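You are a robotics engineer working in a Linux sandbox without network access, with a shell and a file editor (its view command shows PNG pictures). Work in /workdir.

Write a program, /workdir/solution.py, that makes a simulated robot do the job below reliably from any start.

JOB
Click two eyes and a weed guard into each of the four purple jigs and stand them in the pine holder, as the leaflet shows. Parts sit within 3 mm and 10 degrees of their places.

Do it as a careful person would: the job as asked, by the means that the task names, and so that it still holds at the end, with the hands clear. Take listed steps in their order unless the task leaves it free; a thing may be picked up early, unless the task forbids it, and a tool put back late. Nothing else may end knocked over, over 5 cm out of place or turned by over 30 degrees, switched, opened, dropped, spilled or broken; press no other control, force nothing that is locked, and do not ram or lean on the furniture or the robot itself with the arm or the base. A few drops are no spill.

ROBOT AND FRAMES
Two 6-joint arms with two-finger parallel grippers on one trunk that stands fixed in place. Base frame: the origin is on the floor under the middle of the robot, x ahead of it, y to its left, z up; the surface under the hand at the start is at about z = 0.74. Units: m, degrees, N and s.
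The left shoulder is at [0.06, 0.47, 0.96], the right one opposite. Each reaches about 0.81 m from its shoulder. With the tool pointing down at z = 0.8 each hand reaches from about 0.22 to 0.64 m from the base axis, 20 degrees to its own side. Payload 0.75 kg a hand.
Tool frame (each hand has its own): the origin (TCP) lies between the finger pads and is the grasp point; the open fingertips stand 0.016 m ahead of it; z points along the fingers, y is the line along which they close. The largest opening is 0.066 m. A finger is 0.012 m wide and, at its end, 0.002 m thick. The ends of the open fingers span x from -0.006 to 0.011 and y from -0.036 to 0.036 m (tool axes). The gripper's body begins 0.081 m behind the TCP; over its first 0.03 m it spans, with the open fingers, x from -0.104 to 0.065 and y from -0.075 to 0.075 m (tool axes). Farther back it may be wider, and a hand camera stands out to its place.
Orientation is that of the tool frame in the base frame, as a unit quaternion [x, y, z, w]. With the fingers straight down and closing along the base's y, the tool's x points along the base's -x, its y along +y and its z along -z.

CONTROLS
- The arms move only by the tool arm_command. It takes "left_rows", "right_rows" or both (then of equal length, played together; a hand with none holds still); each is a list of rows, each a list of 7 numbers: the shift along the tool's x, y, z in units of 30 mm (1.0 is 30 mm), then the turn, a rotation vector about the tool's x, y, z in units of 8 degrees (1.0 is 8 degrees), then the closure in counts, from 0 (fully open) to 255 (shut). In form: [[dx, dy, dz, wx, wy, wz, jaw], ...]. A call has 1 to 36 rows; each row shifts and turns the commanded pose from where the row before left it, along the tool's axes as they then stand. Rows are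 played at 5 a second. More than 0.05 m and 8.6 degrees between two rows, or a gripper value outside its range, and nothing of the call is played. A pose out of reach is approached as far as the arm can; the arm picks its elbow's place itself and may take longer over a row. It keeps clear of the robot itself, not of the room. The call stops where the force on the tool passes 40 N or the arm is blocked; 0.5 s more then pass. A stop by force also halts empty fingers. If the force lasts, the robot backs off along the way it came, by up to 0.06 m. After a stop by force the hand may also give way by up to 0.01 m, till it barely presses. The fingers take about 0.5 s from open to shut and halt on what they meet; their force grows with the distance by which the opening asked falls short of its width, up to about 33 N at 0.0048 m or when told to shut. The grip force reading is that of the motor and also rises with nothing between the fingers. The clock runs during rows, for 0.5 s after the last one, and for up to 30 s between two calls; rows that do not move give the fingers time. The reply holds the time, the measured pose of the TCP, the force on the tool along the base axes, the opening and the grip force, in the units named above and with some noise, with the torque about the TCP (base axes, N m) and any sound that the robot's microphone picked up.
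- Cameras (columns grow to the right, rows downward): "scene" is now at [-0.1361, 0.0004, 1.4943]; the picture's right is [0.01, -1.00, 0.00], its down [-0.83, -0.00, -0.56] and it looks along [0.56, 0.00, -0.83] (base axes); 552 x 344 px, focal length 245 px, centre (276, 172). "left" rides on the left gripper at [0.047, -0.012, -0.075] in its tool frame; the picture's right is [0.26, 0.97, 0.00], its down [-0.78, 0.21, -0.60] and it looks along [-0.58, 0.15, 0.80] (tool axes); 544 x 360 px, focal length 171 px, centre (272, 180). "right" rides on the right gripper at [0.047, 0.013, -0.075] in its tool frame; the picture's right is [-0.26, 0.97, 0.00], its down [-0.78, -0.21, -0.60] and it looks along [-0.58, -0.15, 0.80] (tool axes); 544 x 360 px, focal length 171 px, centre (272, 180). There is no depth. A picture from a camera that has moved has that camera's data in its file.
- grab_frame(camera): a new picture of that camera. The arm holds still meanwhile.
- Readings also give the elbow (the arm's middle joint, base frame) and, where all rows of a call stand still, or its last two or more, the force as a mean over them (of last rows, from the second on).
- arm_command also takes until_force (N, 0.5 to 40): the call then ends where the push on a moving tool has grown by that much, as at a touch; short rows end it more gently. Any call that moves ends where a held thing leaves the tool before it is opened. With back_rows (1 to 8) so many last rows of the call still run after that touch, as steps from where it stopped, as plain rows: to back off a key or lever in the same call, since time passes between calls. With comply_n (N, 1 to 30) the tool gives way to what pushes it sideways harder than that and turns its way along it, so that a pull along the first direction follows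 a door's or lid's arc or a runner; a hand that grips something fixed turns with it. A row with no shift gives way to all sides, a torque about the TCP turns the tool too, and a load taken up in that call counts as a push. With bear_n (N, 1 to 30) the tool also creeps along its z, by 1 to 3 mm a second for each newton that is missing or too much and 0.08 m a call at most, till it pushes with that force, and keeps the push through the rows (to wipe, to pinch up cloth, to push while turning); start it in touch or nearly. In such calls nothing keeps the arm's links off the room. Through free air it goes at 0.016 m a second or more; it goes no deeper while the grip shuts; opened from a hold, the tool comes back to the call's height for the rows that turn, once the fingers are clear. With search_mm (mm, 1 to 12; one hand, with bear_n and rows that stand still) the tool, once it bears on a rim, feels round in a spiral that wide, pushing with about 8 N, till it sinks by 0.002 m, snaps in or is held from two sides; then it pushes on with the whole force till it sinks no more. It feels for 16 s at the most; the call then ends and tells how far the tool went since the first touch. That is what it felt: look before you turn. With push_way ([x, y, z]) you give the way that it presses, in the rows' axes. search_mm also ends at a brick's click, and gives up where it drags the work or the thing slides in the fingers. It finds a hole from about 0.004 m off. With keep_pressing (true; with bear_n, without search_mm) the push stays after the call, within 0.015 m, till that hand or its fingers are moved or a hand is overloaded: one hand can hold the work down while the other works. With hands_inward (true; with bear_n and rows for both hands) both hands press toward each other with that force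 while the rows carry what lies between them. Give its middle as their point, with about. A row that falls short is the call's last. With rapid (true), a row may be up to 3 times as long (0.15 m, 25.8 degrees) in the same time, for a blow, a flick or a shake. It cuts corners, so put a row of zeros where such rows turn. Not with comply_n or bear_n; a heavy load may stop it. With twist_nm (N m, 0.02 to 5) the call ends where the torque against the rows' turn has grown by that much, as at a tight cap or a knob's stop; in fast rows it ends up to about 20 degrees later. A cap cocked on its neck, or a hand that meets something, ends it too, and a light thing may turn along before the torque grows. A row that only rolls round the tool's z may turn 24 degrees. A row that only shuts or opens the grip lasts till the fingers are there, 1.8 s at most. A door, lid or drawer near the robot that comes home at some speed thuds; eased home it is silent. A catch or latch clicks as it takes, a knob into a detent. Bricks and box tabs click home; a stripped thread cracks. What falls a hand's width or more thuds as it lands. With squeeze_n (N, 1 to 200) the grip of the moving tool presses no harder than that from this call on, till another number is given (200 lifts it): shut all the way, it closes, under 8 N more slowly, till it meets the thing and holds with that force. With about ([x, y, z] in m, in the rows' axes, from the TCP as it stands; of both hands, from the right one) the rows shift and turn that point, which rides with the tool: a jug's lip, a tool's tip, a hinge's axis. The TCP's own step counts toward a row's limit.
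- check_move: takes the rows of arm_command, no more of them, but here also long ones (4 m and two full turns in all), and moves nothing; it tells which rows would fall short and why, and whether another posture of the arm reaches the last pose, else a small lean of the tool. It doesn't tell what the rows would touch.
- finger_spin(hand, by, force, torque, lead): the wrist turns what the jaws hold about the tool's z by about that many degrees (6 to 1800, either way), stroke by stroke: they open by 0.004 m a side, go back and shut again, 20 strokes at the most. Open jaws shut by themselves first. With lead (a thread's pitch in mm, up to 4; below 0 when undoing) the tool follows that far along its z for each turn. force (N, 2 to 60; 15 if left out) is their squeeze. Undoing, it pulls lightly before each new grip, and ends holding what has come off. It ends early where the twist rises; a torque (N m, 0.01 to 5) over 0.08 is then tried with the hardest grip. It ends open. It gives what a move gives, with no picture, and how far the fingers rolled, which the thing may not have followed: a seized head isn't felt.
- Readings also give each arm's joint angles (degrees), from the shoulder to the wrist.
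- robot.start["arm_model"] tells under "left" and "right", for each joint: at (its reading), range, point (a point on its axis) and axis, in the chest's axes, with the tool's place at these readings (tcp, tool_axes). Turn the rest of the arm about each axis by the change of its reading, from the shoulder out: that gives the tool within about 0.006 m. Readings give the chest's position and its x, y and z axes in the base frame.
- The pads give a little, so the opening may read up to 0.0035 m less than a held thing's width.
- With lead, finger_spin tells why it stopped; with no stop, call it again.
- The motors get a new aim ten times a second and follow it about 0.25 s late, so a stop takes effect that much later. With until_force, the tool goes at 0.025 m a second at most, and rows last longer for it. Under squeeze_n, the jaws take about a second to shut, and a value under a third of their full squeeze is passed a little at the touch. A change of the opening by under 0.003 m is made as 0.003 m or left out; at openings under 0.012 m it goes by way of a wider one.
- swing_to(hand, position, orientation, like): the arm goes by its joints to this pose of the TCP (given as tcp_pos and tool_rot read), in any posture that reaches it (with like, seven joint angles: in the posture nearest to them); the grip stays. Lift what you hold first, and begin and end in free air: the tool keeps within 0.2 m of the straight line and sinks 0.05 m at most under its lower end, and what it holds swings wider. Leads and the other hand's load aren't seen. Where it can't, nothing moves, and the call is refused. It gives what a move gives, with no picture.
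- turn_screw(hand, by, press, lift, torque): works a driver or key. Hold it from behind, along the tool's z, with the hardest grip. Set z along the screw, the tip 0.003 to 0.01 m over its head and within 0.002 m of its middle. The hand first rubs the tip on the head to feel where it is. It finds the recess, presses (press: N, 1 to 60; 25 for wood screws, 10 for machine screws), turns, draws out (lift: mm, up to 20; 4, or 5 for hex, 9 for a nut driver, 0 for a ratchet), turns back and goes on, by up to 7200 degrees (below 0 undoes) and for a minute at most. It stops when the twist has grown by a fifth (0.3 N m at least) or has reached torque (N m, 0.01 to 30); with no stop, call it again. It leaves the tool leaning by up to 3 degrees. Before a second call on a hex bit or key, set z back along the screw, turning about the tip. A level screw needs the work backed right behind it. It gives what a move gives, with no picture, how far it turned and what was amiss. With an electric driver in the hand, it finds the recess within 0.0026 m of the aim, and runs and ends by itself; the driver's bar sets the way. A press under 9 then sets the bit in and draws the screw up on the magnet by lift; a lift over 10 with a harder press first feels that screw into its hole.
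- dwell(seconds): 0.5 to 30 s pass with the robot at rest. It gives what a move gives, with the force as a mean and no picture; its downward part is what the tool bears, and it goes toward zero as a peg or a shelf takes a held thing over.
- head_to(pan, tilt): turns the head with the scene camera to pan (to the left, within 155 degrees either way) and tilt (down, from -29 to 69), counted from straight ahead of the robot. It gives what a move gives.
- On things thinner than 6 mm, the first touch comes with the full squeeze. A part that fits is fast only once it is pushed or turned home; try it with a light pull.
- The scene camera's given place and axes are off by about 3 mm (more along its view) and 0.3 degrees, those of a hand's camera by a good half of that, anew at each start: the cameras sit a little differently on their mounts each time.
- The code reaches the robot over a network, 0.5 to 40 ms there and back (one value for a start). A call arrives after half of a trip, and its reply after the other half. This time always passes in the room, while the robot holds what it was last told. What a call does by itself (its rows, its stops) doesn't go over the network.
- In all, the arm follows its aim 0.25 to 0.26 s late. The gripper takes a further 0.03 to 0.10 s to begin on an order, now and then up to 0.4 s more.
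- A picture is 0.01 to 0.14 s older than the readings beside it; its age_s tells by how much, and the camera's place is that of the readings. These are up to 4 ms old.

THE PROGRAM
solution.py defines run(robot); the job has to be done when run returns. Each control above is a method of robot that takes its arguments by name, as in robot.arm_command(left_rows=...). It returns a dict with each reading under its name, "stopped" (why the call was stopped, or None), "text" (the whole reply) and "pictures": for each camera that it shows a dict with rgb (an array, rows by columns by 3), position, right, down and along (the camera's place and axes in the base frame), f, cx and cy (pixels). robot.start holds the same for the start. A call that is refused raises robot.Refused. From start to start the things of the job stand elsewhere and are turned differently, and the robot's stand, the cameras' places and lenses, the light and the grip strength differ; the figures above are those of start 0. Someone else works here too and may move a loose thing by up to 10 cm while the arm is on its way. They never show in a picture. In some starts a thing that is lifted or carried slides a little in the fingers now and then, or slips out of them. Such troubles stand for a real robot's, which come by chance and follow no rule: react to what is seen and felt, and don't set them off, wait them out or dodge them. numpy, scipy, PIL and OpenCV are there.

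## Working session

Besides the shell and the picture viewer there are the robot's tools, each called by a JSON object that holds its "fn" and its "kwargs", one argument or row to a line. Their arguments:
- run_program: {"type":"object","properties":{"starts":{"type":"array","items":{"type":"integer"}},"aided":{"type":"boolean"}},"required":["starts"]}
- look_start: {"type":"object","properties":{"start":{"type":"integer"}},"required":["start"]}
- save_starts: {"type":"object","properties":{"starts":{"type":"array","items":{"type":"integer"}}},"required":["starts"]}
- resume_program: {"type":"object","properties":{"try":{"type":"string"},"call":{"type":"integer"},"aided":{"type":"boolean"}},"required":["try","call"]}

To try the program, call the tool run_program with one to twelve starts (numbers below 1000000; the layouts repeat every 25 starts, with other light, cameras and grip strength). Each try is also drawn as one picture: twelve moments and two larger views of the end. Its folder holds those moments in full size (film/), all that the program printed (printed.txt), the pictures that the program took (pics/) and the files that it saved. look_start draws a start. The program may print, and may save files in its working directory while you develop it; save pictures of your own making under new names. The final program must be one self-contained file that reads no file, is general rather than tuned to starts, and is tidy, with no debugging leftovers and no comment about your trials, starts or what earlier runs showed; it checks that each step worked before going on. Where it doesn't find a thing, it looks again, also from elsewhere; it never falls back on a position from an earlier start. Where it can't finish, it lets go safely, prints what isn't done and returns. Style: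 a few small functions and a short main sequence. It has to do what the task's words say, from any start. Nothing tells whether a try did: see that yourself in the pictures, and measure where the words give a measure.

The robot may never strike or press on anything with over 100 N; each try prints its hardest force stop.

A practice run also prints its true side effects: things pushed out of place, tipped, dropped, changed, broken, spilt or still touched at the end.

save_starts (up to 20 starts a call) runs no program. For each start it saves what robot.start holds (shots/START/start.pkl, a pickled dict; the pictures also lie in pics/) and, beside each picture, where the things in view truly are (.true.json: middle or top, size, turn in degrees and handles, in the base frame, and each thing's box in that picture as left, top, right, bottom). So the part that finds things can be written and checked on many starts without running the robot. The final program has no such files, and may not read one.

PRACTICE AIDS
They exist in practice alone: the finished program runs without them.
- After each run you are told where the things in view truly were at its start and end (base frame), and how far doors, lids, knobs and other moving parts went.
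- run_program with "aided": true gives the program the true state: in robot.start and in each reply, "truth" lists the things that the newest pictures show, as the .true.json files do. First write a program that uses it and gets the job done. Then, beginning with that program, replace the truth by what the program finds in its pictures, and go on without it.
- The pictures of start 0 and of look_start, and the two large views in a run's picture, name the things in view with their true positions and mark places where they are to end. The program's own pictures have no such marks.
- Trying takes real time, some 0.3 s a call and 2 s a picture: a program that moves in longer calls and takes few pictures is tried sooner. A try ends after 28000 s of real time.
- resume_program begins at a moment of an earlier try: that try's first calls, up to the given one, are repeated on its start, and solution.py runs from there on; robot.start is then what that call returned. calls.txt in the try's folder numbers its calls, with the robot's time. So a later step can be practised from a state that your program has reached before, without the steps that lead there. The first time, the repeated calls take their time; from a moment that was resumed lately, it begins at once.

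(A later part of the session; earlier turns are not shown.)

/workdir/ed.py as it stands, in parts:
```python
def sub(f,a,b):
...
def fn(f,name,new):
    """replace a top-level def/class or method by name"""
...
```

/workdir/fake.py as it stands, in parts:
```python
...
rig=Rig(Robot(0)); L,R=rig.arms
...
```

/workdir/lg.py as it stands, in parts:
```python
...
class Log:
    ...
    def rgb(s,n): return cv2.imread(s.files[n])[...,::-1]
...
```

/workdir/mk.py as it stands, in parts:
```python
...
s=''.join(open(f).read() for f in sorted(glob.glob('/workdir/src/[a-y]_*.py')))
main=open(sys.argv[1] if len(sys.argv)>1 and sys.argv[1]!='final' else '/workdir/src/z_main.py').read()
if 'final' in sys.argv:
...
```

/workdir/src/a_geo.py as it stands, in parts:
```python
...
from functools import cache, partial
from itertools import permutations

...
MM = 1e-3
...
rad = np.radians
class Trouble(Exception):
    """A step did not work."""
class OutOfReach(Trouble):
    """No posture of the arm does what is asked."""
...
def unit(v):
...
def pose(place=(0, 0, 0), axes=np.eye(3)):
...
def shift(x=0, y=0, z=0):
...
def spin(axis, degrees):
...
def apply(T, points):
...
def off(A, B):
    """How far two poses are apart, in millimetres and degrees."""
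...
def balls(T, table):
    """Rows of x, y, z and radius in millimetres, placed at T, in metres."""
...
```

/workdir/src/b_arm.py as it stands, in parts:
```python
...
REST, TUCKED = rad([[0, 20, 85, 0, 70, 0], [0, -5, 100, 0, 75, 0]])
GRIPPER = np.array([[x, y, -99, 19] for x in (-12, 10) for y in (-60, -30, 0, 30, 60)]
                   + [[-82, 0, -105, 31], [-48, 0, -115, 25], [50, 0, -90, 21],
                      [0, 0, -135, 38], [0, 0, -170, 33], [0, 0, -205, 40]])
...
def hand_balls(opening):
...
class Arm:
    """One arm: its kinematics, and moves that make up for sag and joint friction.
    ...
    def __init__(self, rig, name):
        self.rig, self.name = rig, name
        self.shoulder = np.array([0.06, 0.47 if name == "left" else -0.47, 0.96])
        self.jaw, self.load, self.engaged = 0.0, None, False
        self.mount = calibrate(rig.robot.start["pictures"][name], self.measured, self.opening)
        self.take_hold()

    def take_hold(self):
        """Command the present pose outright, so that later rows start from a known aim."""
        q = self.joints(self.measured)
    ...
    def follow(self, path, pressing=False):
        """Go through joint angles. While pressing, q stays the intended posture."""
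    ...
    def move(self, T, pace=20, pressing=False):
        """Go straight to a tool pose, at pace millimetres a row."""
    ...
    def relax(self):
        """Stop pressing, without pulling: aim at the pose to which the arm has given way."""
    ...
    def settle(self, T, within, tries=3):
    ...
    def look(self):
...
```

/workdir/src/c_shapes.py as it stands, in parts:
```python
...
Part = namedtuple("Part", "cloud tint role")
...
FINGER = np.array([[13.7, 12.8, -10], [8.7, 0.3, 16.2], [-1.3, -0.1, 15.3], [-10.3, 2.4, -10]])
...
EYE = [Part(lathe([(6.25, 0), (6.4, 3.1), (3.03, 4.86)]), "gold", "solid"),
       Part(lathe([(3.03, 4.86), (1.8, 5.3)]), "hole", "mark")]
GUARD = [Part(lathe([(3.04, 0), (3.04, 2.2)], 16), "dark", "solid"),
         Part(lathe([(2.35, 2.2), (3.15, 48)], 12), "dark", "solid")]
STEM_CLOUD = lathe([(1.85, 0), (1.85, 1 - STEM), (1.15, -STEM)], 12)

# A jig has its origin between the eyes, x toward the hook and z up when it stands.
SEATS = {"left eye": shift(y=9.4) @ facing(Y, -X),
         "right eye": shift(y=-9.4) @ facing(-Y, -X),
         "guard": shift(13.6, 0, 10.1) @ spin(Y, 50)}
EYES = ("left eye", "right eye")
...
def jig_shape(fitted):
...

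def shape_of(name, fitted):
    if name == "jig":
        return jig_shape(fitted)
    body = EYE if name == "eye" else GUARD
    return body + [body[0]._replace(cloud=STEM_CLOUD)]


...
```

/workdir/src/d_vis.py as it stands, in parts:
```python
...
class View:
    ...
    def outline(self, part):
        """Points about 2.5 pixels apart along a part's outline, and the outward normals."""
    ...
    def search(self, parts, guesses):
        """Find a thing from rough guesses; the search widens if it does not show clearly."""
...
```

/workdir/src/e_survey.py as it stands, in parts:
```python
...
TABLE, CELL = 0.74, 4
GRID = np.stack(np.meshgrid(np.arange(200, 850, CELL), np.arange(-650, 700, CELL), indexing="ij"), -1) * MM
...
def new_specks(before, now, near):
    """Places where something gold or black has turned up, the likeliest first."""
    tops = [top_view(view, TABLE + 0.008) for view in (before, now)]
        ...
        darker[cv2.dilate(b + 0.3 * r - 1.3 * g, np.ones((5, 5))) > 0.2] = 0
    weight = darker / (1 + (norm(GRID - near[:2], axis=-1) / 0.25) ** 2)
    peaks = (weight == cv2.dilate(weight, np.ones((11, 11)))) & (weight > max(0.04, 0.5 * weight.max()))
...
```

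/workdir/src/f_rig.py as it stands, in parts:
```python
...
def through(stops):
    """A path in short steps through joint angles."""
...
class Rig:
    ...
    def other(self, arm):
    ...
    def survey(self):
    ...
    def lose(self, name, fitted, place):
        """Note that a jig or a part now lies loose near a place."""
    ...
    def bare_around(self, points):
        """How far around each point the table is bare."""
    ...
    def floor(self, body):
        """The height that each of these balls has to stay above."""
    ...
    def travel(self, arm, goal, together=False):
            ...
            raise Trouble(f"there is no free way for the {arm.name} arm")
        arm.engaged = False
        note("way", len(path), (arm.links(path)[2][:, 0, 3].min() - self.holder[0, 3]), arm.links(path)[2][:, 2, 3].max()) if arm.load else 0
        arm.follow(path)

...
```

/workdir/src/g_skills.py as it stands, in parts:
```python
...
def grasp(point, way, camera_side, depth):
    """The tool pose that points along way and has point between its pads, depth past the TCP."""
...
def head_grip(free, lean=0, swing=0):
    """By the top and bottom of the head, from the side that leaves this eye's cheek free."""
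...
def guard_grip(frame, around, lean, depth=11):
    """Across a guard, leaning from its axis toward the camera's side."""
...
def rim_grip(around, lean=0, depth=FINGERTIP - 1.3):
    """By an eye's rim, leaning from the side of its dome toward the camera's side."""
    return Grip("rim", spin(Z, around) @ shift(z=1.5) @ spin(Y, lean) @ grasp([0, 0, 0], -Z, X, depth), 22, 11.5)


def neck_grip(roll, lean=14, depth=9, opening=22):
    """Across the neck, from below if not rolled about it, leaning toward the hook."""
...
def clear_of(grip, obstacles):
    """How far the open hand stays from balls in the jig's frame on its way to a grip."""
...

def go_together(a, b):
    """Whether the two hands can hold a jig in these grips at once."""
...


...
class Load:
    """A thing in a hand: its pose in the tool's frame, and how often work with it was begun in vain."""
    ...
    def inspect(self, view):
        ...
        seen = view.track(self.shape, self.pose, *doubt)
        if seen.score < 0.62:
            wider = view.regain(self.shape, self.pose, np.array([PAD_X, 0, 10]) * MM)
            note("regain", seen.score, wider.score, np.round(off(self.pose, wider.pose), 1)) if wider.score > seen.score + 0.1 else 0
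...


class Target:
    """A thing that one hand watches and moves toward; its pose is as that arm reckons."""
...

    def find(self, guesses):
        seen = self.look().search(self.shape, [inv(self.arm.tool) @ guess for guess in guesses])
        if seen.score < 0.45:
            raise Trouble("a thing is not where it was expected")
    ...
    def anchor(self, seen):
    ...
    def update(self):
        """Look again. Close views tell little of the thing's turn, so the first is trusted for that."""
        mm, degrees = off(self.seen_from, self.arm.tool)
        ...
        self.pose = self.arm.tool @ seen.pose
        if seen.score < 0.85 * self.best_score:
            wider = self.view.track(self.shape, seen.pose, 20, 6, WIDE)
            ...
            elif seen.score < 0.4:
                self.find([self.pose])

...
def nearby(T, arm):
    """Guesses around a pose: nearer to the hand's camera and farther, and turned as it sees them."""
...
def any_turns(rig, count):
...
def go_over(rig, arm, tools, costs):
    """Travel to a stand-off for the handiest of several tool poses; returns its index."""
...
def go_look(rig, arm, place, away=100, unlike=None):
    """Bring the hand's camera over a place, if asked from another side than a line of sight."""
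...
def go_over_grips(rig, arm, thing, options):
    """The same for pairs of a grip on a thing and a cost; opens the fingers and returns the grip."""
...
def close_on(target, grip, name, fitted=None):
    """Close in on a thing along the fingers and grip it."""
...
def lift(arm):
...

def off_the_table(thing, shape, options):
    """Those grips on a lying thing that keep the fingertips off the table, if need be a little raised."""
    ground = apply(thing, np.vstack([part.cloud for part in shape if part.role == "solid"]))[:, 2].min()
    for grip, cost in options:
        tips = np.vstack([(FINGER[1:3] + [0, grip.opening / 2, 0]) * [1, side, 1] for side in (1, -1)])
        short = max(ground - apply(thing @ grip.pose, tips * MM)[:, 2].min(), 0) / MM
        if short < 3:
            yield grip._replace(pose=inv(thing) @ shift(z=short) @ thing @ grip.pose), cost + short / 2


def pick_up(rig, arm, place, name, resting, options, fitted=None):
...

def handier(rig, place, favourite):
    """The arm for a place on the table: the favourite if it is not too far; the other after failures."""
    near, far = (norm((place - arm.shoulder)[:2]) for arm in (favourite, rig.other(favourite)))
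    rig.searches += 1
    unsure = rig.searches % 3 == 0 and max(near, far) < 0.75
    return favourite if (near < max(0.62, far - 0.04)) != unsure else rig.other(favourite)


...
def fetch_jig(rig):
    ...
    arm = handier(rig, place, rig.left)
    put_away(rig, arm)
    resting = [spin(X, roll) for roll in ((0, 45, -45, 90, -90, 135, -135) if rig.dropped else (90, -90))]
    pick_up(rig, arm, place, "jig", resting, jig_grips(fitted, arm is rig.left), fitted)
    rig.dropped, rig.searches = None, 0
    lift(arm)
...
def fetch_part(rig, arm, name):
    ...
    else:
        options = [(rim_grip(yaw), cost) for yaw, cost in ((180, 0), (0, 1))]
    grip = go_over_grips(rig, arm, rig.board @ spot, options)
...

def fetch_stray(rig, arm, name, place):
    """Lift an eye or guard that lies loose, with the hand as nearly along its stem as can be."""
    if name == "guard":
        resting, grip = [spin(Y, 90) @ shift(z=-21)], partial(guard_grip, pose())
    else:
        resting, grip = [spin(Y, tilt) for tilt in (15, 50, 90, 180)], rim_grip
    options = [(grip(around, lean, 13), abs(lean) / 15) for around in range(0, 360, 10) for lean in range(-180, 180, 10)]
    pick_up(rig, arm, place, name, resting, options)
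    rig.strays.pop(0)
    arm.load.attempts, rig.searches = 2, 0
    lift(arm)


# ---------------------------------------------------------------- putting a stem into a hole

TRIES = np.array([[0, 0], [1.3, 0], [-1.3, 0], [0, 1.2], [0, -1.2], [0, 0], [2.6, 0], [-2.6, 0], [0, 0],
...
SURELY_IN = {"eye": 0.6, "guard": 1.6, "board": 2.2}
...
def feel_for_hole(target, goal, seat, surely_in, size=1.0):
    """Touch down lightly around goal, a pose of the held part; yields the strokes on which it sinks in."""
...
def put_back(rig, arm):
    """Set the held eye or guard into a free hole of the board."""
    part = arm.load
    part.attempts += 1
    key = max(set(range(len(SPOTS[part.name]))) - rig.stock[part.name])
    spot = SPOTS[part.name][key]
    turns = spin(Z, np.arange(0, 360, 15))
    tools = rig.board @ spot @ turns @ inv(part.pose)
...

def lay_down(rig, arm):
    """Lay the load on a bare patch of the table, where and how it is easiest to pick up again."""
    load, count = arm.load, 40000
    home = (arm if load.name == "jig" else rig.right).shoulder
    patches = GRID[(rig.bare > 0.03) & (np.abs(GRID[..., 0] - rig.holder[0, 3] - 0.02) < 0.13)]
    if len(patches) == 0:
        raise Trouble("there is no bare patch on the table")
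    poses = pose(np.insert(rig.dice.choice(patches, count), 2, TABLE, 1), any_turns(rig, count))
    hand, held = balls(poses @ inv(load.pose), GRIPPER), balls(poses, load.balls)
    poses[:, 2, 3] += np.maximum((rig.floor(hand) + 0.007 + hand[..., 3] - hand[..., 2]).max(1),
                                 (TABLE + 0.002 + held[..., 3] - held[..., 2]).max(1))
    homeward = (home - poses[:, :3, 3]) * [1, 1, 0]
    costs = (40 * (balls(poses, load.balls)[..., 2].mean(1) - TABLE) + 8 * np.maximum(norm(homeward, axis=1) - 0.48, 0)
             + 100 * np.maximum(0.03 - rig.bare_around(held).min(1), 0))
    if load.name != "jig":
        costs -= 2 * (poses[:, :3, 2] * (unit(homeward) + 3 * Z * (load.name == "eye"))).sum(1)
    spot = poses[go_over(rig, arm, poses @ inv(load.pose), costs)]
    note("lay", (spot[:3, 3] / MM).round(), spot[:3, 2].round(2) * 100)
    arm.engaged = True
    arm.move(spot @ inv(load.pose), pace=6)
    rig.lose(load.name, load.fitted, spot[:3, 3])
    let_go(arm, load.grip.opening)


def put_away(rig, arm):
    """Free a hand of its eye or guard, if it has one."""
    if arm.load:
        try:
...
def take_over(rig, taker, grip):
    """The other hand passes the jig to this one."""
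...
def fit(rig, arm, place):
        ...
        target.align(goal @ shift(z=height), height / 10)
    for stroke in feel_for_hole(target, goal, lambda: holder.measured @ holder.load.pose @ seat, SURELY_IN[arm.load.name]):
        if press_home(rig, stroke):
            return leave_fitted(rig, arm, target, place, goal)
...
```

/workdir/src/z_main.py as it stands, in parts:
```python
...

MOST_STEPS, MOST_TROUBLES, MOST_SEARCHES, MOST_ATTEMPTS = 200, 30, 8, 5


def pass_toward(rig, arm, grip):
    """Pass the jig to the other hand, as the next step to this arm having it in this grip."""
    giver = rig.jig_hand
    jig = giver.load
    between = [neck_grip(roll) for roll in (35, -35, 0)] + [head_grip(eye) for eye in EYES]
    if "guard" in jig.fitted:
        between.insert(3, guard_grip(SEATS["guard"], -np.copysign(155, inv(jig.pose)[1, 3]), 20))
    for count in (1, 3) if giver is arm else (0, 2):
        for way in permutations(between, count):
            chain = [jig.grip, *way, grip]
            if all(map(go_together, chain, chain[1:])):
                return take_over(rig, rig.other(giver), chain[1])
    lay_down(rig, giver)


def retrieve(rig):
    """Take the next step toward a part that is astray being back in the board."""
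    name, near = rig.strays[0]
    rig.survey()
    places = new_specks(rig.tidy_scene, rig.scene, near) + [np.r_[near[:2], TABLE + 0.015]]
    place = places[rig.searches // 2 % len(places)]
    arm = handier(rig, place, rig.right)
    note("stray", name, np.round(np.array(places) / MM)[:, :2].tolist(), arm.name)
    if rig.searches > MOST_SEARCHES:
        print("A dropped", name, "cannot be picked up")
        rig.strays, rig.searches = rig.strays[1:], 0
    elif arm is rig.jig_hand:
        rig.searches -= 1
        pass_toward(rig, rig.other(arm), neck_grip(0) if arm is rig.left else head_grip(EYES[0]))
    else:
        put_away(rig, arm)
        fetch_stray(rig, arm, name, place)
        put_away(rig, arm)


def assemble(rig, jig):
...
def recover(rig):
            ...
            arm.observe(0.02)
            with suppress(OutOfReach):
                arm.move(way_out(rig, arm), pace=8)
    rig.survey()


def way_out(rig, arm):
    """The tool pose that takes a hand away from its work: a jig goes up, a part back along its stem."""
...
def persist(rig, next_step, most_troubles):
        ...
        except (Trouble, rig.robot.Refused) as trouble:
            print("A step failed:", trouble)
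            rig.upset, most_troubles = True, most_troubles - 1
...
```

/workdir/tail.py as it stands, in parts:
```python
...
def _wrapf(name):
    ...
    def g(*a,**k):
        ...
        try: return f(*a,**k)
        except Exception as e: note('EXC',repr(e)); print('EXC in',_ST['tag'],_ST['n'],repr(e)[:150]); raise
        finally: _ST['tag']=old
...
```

View /workdir/pics/a.png

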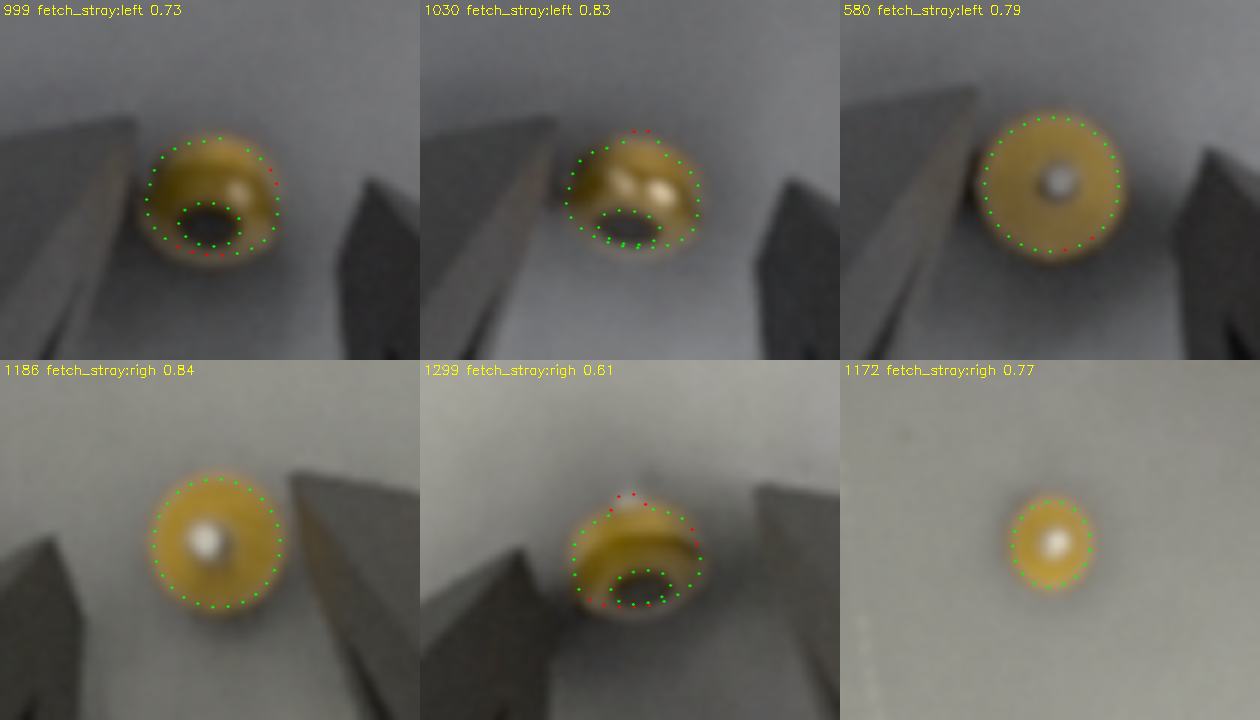

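```bash
cd /workdir && python - <<'E'
from ed import *
# shapes
fn('c_shapes.py','shape_of','''
def shape_of(name, fitted):
    if name == "jig":
        return jig_shape(fitted)
    return EYE + [Part(STEM_CLOUD, "steel", "screen")] if name == "eye" else GUARD + [Part(STEM_CLOUD, "dark", "solid")]
''')
sub('c_shapes.py','''# A jig has its origin''','''# Against the grey table, the edge of the gold shows a little inside the eye's true outline.
LOOSE_EYE = [part._replace(cloud=0.95 * part.cloud) for part in EYE] + [Part(STEM_CLOUD, "steel", "screen")]

# A jig has its origin''')
# arm: remember the last free posture
sub('b_arm.py',"        self.take_hold()\n\n    def take_hold","        self.take_hold()\n        self.in_the_open = self.q\n\n    def take_hold")
sub('f_rig.py',"        arm.engaged = False\n        note(","        arm.engaged, arm.in_the_open = False, goal\n        note(")
g='g_skills.py'
fn(g,'go_together','''
def clearance(a, b):
    """How far the two hands stay apart when they hold a jig in these grips."""
    return min(clear_of(one, balls(other.pose, hand_balls(other.width))) for one, other in ((a, b), (b, a)))
''')
sub(g,'''        if seen.score < 0.62:
            wider''','''        if seen.score < (0.45 if self.name == "eye" else 0.62):
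            wider''')
sub(g,'''    def find(self, guesses):
        seen = self.look().search(self.shape, [inv(self.arm.tool) @ guess for guess in guesses])
        if seen.score < 0.45:''','''    def find(self, guesses, least_score=0.45):
        seen = self.look().search(self.shape, [inv(self.arm.tool) @ guess for guess in guesses])
        if seen.score < least_score:''')
sub(g,'''        """Look again. Close views tell little of the thing's turn, so the first is trusted for that."""''',
'''        """Look again. Close views tell little of the thing's turn, so the clearest is trusted for that."""''')
sub(g,'''        if seen.score < 0.85 * self.best_score:''','''        if seen.score > self.best_score:
            self.anchor(seen)
        elif seen.score < 0.85 * self.best_score:''')
sub(g,"self.find([self.pose])","self.find([self.pose], 0.7)")
fn(g,'align','''
    def align(self, goal, within):
        """Bring the hand, or its load, to a pose in the thing's frame; z matters least."""
        arm, stalls = self.arm, 0
        for k in range(6):
            wanted, before = self.pose @ goal @ inv(self.in_hand), arm.tool
            if norm(self.error(goal)[3:]) < rad(1 + k / 2):
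                wanted = pose((self.pose @ goal)[:3, 3], (before @ self.in_hand)[:3, :3]) @ inv(self.in_hand)
            arm.settle(wanted, max(within, 0.8), 2)
            stalls += off(arm.tool, wanted)[0] > max(1.5, 0.75 * off(before, wanted)[0])
            self.update()
            error = self.error(goal)
            mm = norm(error[:3] * [1, 1, 0.5]) / MM
            note("align", (error[:3] / MM).round(1), np.degrees(error[3:]).round(1), stalls)
            if stalls == 3 or mm < within and norm(error[3:]) < rad(1.5 + within + k / 2):
                break
        if mm > 1.5 + 2 * within:
            raise Trouble("the hand does not get to its mark")
''')
fn(g,'off_the_table','''
def off_the_table(thing, shape, options):
    """Those grips on a lying thing that keep the fingertips off the table, if need be a little raised."""
    ground = apply(thing, np.vstack([part.cloud for part in shape]))[:, 2].min()
    for grip, cost in options:
        tips = np.vstack([(FINGER[1:3] + [0, grip.opening / 2, 0]) * [1, side, 1] for side in (1, -1)])
        short = max(ground - apply(thing @ grip.pose, tips * MM)[:, 2].min(), 0) / MM
        if short < 3:
            yield grip._replace(pose=inv(thing) @ shift(z=short) @ thing @ grip.pose), cost + short / 2
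''')
fn(g,'pick_up','''
def any_heading(attitudes):
    return [spin(Z, yaw) @ T for T in attitudes for yaw in range(0, 360, 15)]


def pick_up(rig, arm, place, name, resting, options, fitted=None):
    """Find a loose thing that rests near a place in one of these attitudes, and grip it."""
    go_look(rig, arm, place)
    target = Target(arm, LOOSE_EYE if name == "eye" else shape_of(name, fitted), pose(place) @ resting)
    grip = go_over_grips(rig, arm, target.pose, off_the_table(target.pose, target.shape, options))
    target.find(nearby(target.pose, arm))
    close_on(target, grip, name, fitted)
''')
fn(g,'handier','''
def handier(rig, place, favourite):
    """The arm for a place on the table: the favourite if it is not too far; by turns after failures."""
    near, far = (norm((place - arm.shoulder)[:2]) for arm in (favourite, rig.other(favourite)))
    swap = rig.searches % 2 == 1 and max(near, far) < 0.72
    return favourite if (near < max(0.69, far)) != swap else rig.other(favourite)
''')
sub(g,'''    put_away(rig, arm)
    resting = [spin(X, roll) for roll in ((0, 45, -45, 90, -90, 135, -135) if rig.dropped else (90, -90))]
''','''    put_away(rig, arm)
    rig.searches += 1
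    resting = any_heading(spin(X, [0, 45, -45, 90, -90, 135, -135] if rig.dropped else [90, -90]))
''')
sub(g,"options = [(rim_grip(yaw), cost) for yaw, cost in ((180, 0), (0, 1))]",
      "options = [(rim_grip(yaw, lean), (yaw == 0) + abs(lean) / 7) for yaw in (0, 180) for lean in (0, -10, 10)]")
sub(g,"@ grasp([0, 0, 0], -Z, X, depth), 22, 11.5)","@ grasp([0, 0, 0], -Z, X, depth), 20, 11.5)")
fn(g,'fetch_stray','''
def fetch_stray(rig, arm, name, place):
    """Lift an eye or guard that lies loose, with the hand as nearly along its stem as can be."""
    if name == "guard":
        resting, grip = any_heading([spin(Y, 90) @ shift(z=-21)]), partial(guard_grip, pose())
    else:
        resting, grip = [spin(Y, 180), *any_heading(spin(Y, [15, 49, 90]))], rim_grip
    options = [(grip(around, lean, 13), abs(lean) / (8 if arm is rig.right else 80))
               for around in range(0, 360, 10) for lean in range(-180, 180, 5)]
    rig.searches += 1
    pick_up(rig, arm, place, name, resting, options)
    rig.strays.pop(0)
    arm.load.attempts, rig.searches = 2, 0
    lift(arm)
''')
sub(g,'''    part = arm.load
    part.attempts += 1
    key = max(''','''    part = arm.load
    part.attempts += 1
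    if -part.pose[2, 2] < np.cos(rad(35 if part.name == "eye" else 65)):
        raise OutOfReach(f"the {part.name} is held too much aslant")
    key = max(''')
fn(g,'lay_down','''
def lay_down(rig, arm):
    """Lay the load on a bare patch of the table, where and how it is easiest to pick up again."""
    load, count = arm.load, 200000
    home = (arm if load.name == "jig" else rig.right).shoulder
    patches = GRID[(rig.bare > 0.03) & (np.abs(GRID[..., 0] - rig.holder[0, 3] - 0.01) < 0.14)]
    patches = patches[norm(patches - arm.shoulder[:2], axis=1) < 0.71]
    if len(patches) == 0:
        raise Trouble("there is no bare patch on the table")
    poses = pose(np.insert(rig.dice.choice(patches, count), 2, TABLE, 1), any_turns(rig, count))
    hand, held = balls(poses @ inv(load.pose), GRIPPER), balls(poses, load.balls)
    resting = (TABLE + held[..., 3] - held[..., 2]).max(1)
    fall = np.maximum((rig.floor(hand) + 0.006 + hand[..., 3] - hand[..., 2]).max(1) - resting, 0)
    poses[:, 2, 3] += resting + fall
    homeward = (home - poses[:, :3, 3]) * [1, 1, 0]
    costs = (600 * fall + 100 * (resting + held[..., 2].mean(1) - TABLE) - 30 * np.minimum(rig.bare_around(held).min(1), 0.08)
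             + 150 * np.maximum(norm(homeward, axis=1) - 0.5, 0))
    if load.name != "jig":
        costs -= 2 * (poses[:, :3, 2] * (unit(homeward) + 5 * Z * (load.name == "eye"))).sum(1)
    best = go_over(rig, arm, poses @ inv(load.pose), costs)
    note("lay", (poses[best, :3, 3] / MM).round(), poses[best, :3, 2].round(2) * 100, fall[best] / MM)
    arm.engaged = True
    arm.move(shift(z=-5) @ poses[best] @ inv(load.pose), pace=4, pressing=True)
    arm.relax()
    rig.lose(load.name, load.fitted, poses[best, :3, 3])
    let_go(arm, load.grip.opening)
''')
sub(g,'''    for stroke in feel_for_hole(target, goal, lambda: holder.measured @ holder.load.pose @ seat, SURELY_IN[arm.load.name]):
''','''    strokes = feel_for_hole(target, goal, lambda: holder.measured @ holder.load.pose @ seat, SURELY_IN[arm.load.name])
    for stroke in islice(strokes, 2):
''')
sub('a_geo.py',"import permutations","import islice, permutations")
z='z_main.py'
fn(z,'pass_toward','''
def pass_toward(rig, arm, grip):
    """Pass the jig to the other hand, as the next step to this arm having it in this grip."""
    giver = rig.jig_hand
    jig = giver.load
    between = sorted((neck_grip(roll) for roll in (35, -35, 0)), key=lambda neck: -clearance(neck, jig.grip))
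    if "guard" in jig.fitted:
        between.append(guard_grip(SEATS["guard"], -np.copysign(155, inv(jig.pose)[1, 3]), 20))
    between += [head_grip(eye) for eye in EYES]
    for count in (1, 3) if giver is arm else (0, 2):
        for way in permutations(between, count):
            chain = [jig.grip, *way, grip]
            if min(map(clearance, chain, chain[1:])) > 0.0025:
                return take_over(rig, rig.other(giver), chain[1])
    lay_down(rig, giver)
''')
fn(z,'retrieve','''
def retrieve(rig):
    """Take the next step toward a part that is astray being back in the board."""
    name, near = rig.strays[0]
    rig.survey()
    places = new_specks(rig.tidy_scene, rig.scene, near) + [np.r_[near[:2], TABLE + 0.015]]
    place = places[SEARCH_ORDER[rig.searches // 2 % len(SEARCH_ORDER)] % len(places)]
    arm = handier(rig, place, rig.right)
    note("stray", name, np.round(np.array(places) / MM)[:3, :2].tolist(), arm.name)
    if rig.searches >= 2 * len(SEARCH_ORDER):
        print("A dropped", name, "cannot be picked up")
        rig.strays, rig.searches = rig.strays[1:], 0
    elif arm is rig.jig_hand:
        free = min(set(EYES) - arm.load.fitted, default=EYES[0])
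        pass_toward(rig, rig.other(arm), neck_grip(0) if arm is rig.left else head_grip(free))
    else:
        put_away(rig, arm)
        fetch_stray(rig, arm, name, place)
        put_away(rig, arm)
''')
sub(z,"MOST_STEPS, MOST_TROUBLES, MOST_SEARCHES, MOST_ATTEMPTS = 200, 30, 8, 5","MOST_STEPS, MOST_TROUBLES, MOST_ATTEMPTS = 200, 30, 5\nSEARCH_ORDER = 0, 0, 1, -1, 0, 2")
sub(z,'''            with suppress(OutOfReach):
                arm.move(way_out(rig, arm), pace=8)
''','''            try:
                arm.move(way_out(rig, arm), pace=8)
            except OutOfReach:
                arm.follow(through([arm.q, arm.in_the_open]))
''')
sub('e_survey.py',"    weight = darker / (1 + (norm(GRID - near[:2], axis=-1) / 0.25) ** 2)","    weight = darker * np.exp(-(norm(GRID - near[:2], axis=-1) / 0.3) ** 2)")
E
grep -n "go_together\|\.align(.*,.*,.*)" src/*.py
cat > /tmp/drop.py <<'E'
# fault injection for testing the recovery
import re
m=open('/workdir/src/z_main.py').read()
import sys
KIND=sys.argv[1]
m+='''

KIND=%r
_meet=meet
_DROP=dict(done=False)
def meet(rig, worker, goal):
    target=_meet(rig, worker, goal)
    holder=rig.other(worker)
    if not _DROP['done']:
        kind=KIND
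        if kind=='mixed': kind=('eye','guard','jig')[int(abs(rig.robot.start['left_tcp_pos'][0])*1e4)%%3]
        if kind=='jig':
            k=int(abs(rig.robot.start['left_tcp_pos'][1])*1e4)%%4
            _DROP['n']=_DROP.get('n',0)+1
            victim=holder if _DROP['n']>(0,1,3,5)[k] else None
        else: victim=worker if worker.load and worker.load.name==kind else None
        if victim:
            _DROP['done']=True; _DROP['fitted']=len(holder.load.fitted); print('DROP',kind,_ST['n'],sorted(holder.load.fitted))
            if victim is worker: target.align(goal@worker.load.pose@shift(z=30),5)
            load=victim.load; victim.load=None; victim.grip(35); victim.grip(0); victim.load=load
            raise Trouble('injected drop')
    return target
_advance=advance
def advance(rig):
    r=_advance(rig)
    h=rig.jig_hand
    if _DROP['done'] and not rig.strays and not rig.dropped and (len(rig.standing) and not rig.unchecked or h and len(h.load.fitted)>_DROP['fitted']):
        print('RECOVERED',{k:len(v) for k,v in rig.stock.items()},h and sorted(h.load.fitted)); raise SystemExit
    return r
_run1=run
def run(robot):
    try: _run1(robot)
    except SystemExit: pass
'''%KIND
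m=m.replace('print("A step failed:", trouble)','pass')
open('/tmp/main_drop.py','w').write(m)
E
sed -i "s/print('EXC in',_ST\['tag'\],_ST\['n'\],repr(e)\[:150\])/print('X',_ST['tag'],_ST['n'],str(e)[:40])/" tail.py
python /tmp/drop.py eye && python mk.py /tmp/main_drop.py && cat > /tmp/l.py <<'E'
import sys; sys.path.insert(0,'/workdir')
from fake import *
from lg import Log
import os
def let_go(*a): pass
Arm.relax=lambda s:None
Arm.move=lambda s,*a,**k:None
import fake,dev
def note(*a):
    if a[0]=='lay': print(*a[1:3],'%.0f'%a[3],'d%.0f'%norm(a[1][:2]-[60,-470]),end=' | ')
dev.note=note; dev.let_go=let_go
seen=set()
for d in sorted(glob.glob('runs/02[789]_*')+glob.glob('runs/030_*')):
    k=int(d.split('start')[1])%25
    if k in seen or not os.path.exists(d+'/log.pkl'): continue
    seen.add(k); l=Log(os.path.basename(d))
    n=[n for n,e in l.calls.items() if e['control']=='grab_frame' and 'scene.png' in l.files[n]][0]
    p=dict(l.calls[n]['pic'],rgb=l.rgb(n)); rig.robot.grab_frame=lambda camera: dict(text='',pictures={'scene':p})
    for a in rig.arms: a.load=None; a.q=REST
    rig.survey(); print(k,end=' ')
    for a,lean in ((L,180),(R,135)):
        g=rim_grip(0,lean,13); a.load=Load('eye',g,inv(g.pose),11.5,None); dev.Arm.has_lost_load=False
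        t=time.time()
        try: dev.lay_down(rig,a)
        except Trouble as e: print(e,end=' | ')
        a.load=None; a.q=REST
    print('%.1fs'%(time.time()-t))
E
python /tmp/l.py
```

```text
src/g_skills.py:375:        target.align(goal @ toward_camera @ shift(x, y, STEM + 3) @ inv(toward_camera), 0.7 * size)
1690 lines
(np.float64(1.3877787807814457e-14), np.float64(6.4542396777493055e-15))
36 [525.7 470.  945. ] [  0. 175.   0.]
0 [356. -90. 747.] [ -2. -68. -73.] 0 d482 | [ 376. -458.  747.] [-63.  77.   8.] 0 d316 | 0.6s
1 [ 368. -110.  747.] [ 14. -72. -68.] 0 d474 | [ 388. -442.  747.] [-77.  63.  10.] 0 d329 | 0.6s
3 [352. -94. 747.] [-24. -66. -71.] 0 d476 | [ 392. -426.  747.] [-31.  95.   8.] 0 d335 | 0.6s
4 [332. -66. 747.] [-18. -50. -85.] 0 d487 | [ 488. -378.  747.] [-23.  97.  11.] 0 d438 | 0.6s
7 [ 412. -142.  749.] [ 27. -63. -73.] 2 d481 | [ 432. -486.  747.] [-45. -89.  11.] 0 d372 | 0.6s
10 [ 396. -102.  749.] [  2. -77. -64.] 2 d498 | [ 408. -486.  747.] [  9. -99.  10.] 0 d348 | 0.7s
13 [392. -98. 747.] [ -0. -69. -73.] 0 d499 | [ 560. -470.  747.] [ 48. -87.  11.] 0 d500 | 0.7s
21 [404. -82. 747.] [  1. -76. -65.] 0 d519 | [ 464. -426.  747.] [-19. -98.  11.] 0 d406 | 0.6s
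22 [ 416. -118.  747.] [ 28. -61. -74.] 0 d501 | [ 424. -478.  747.] [ 14. -99.  10.] 0 d364 | 0.6s
5 [460. -58. 747.] [ 32. -57. -76.] 0 d574 | [ 520. -422.  747.] [ 35. -93.   9.] 0 d462 | 0.6s
6 [488. -58. 748.] [ 31. -72. -62.] 1 d594 | [ 508. -478.  747.] [13. 99. -7.] 0 d448 | 0.6s
8 [424. -38. 747.] [-13. -73. -67.] 0 d565 | [ 492. -390.  747.] [ 54. -84.  10.] 0 d439 | 0.6s
15 [ 452. -102.  747.] [ 15. -69. -70.] 0 d538 | [ 472. -474.  747.] [ 31. -95.   9.] 0 d412 | 0.7s
16 [272. -66. 747.] [-20. -74. -64.] 0 d456 | [ 288. -438.  747.] [-85. -52.   6.] 0 d230 | 0.6s
9 [448. -46. 747.] [  4. -64. -77.] 0 d575 | [ 424. -386.  747.] [-29.  95.  11.] 0 d374 | 0.5s
11 [ 452. -110.  747.] [ 19. -77. -61.] 0 d532 | [ 444. -426.  747.] [-20.  98.   7.] 0 d387 | 0.7s
12 [ 340. -106.  747.] [  6. -63. -77.] 0 d459 | [ 512. -422.  747.] [ 8. 99. 11.] 0 d455 | 0.6s
```

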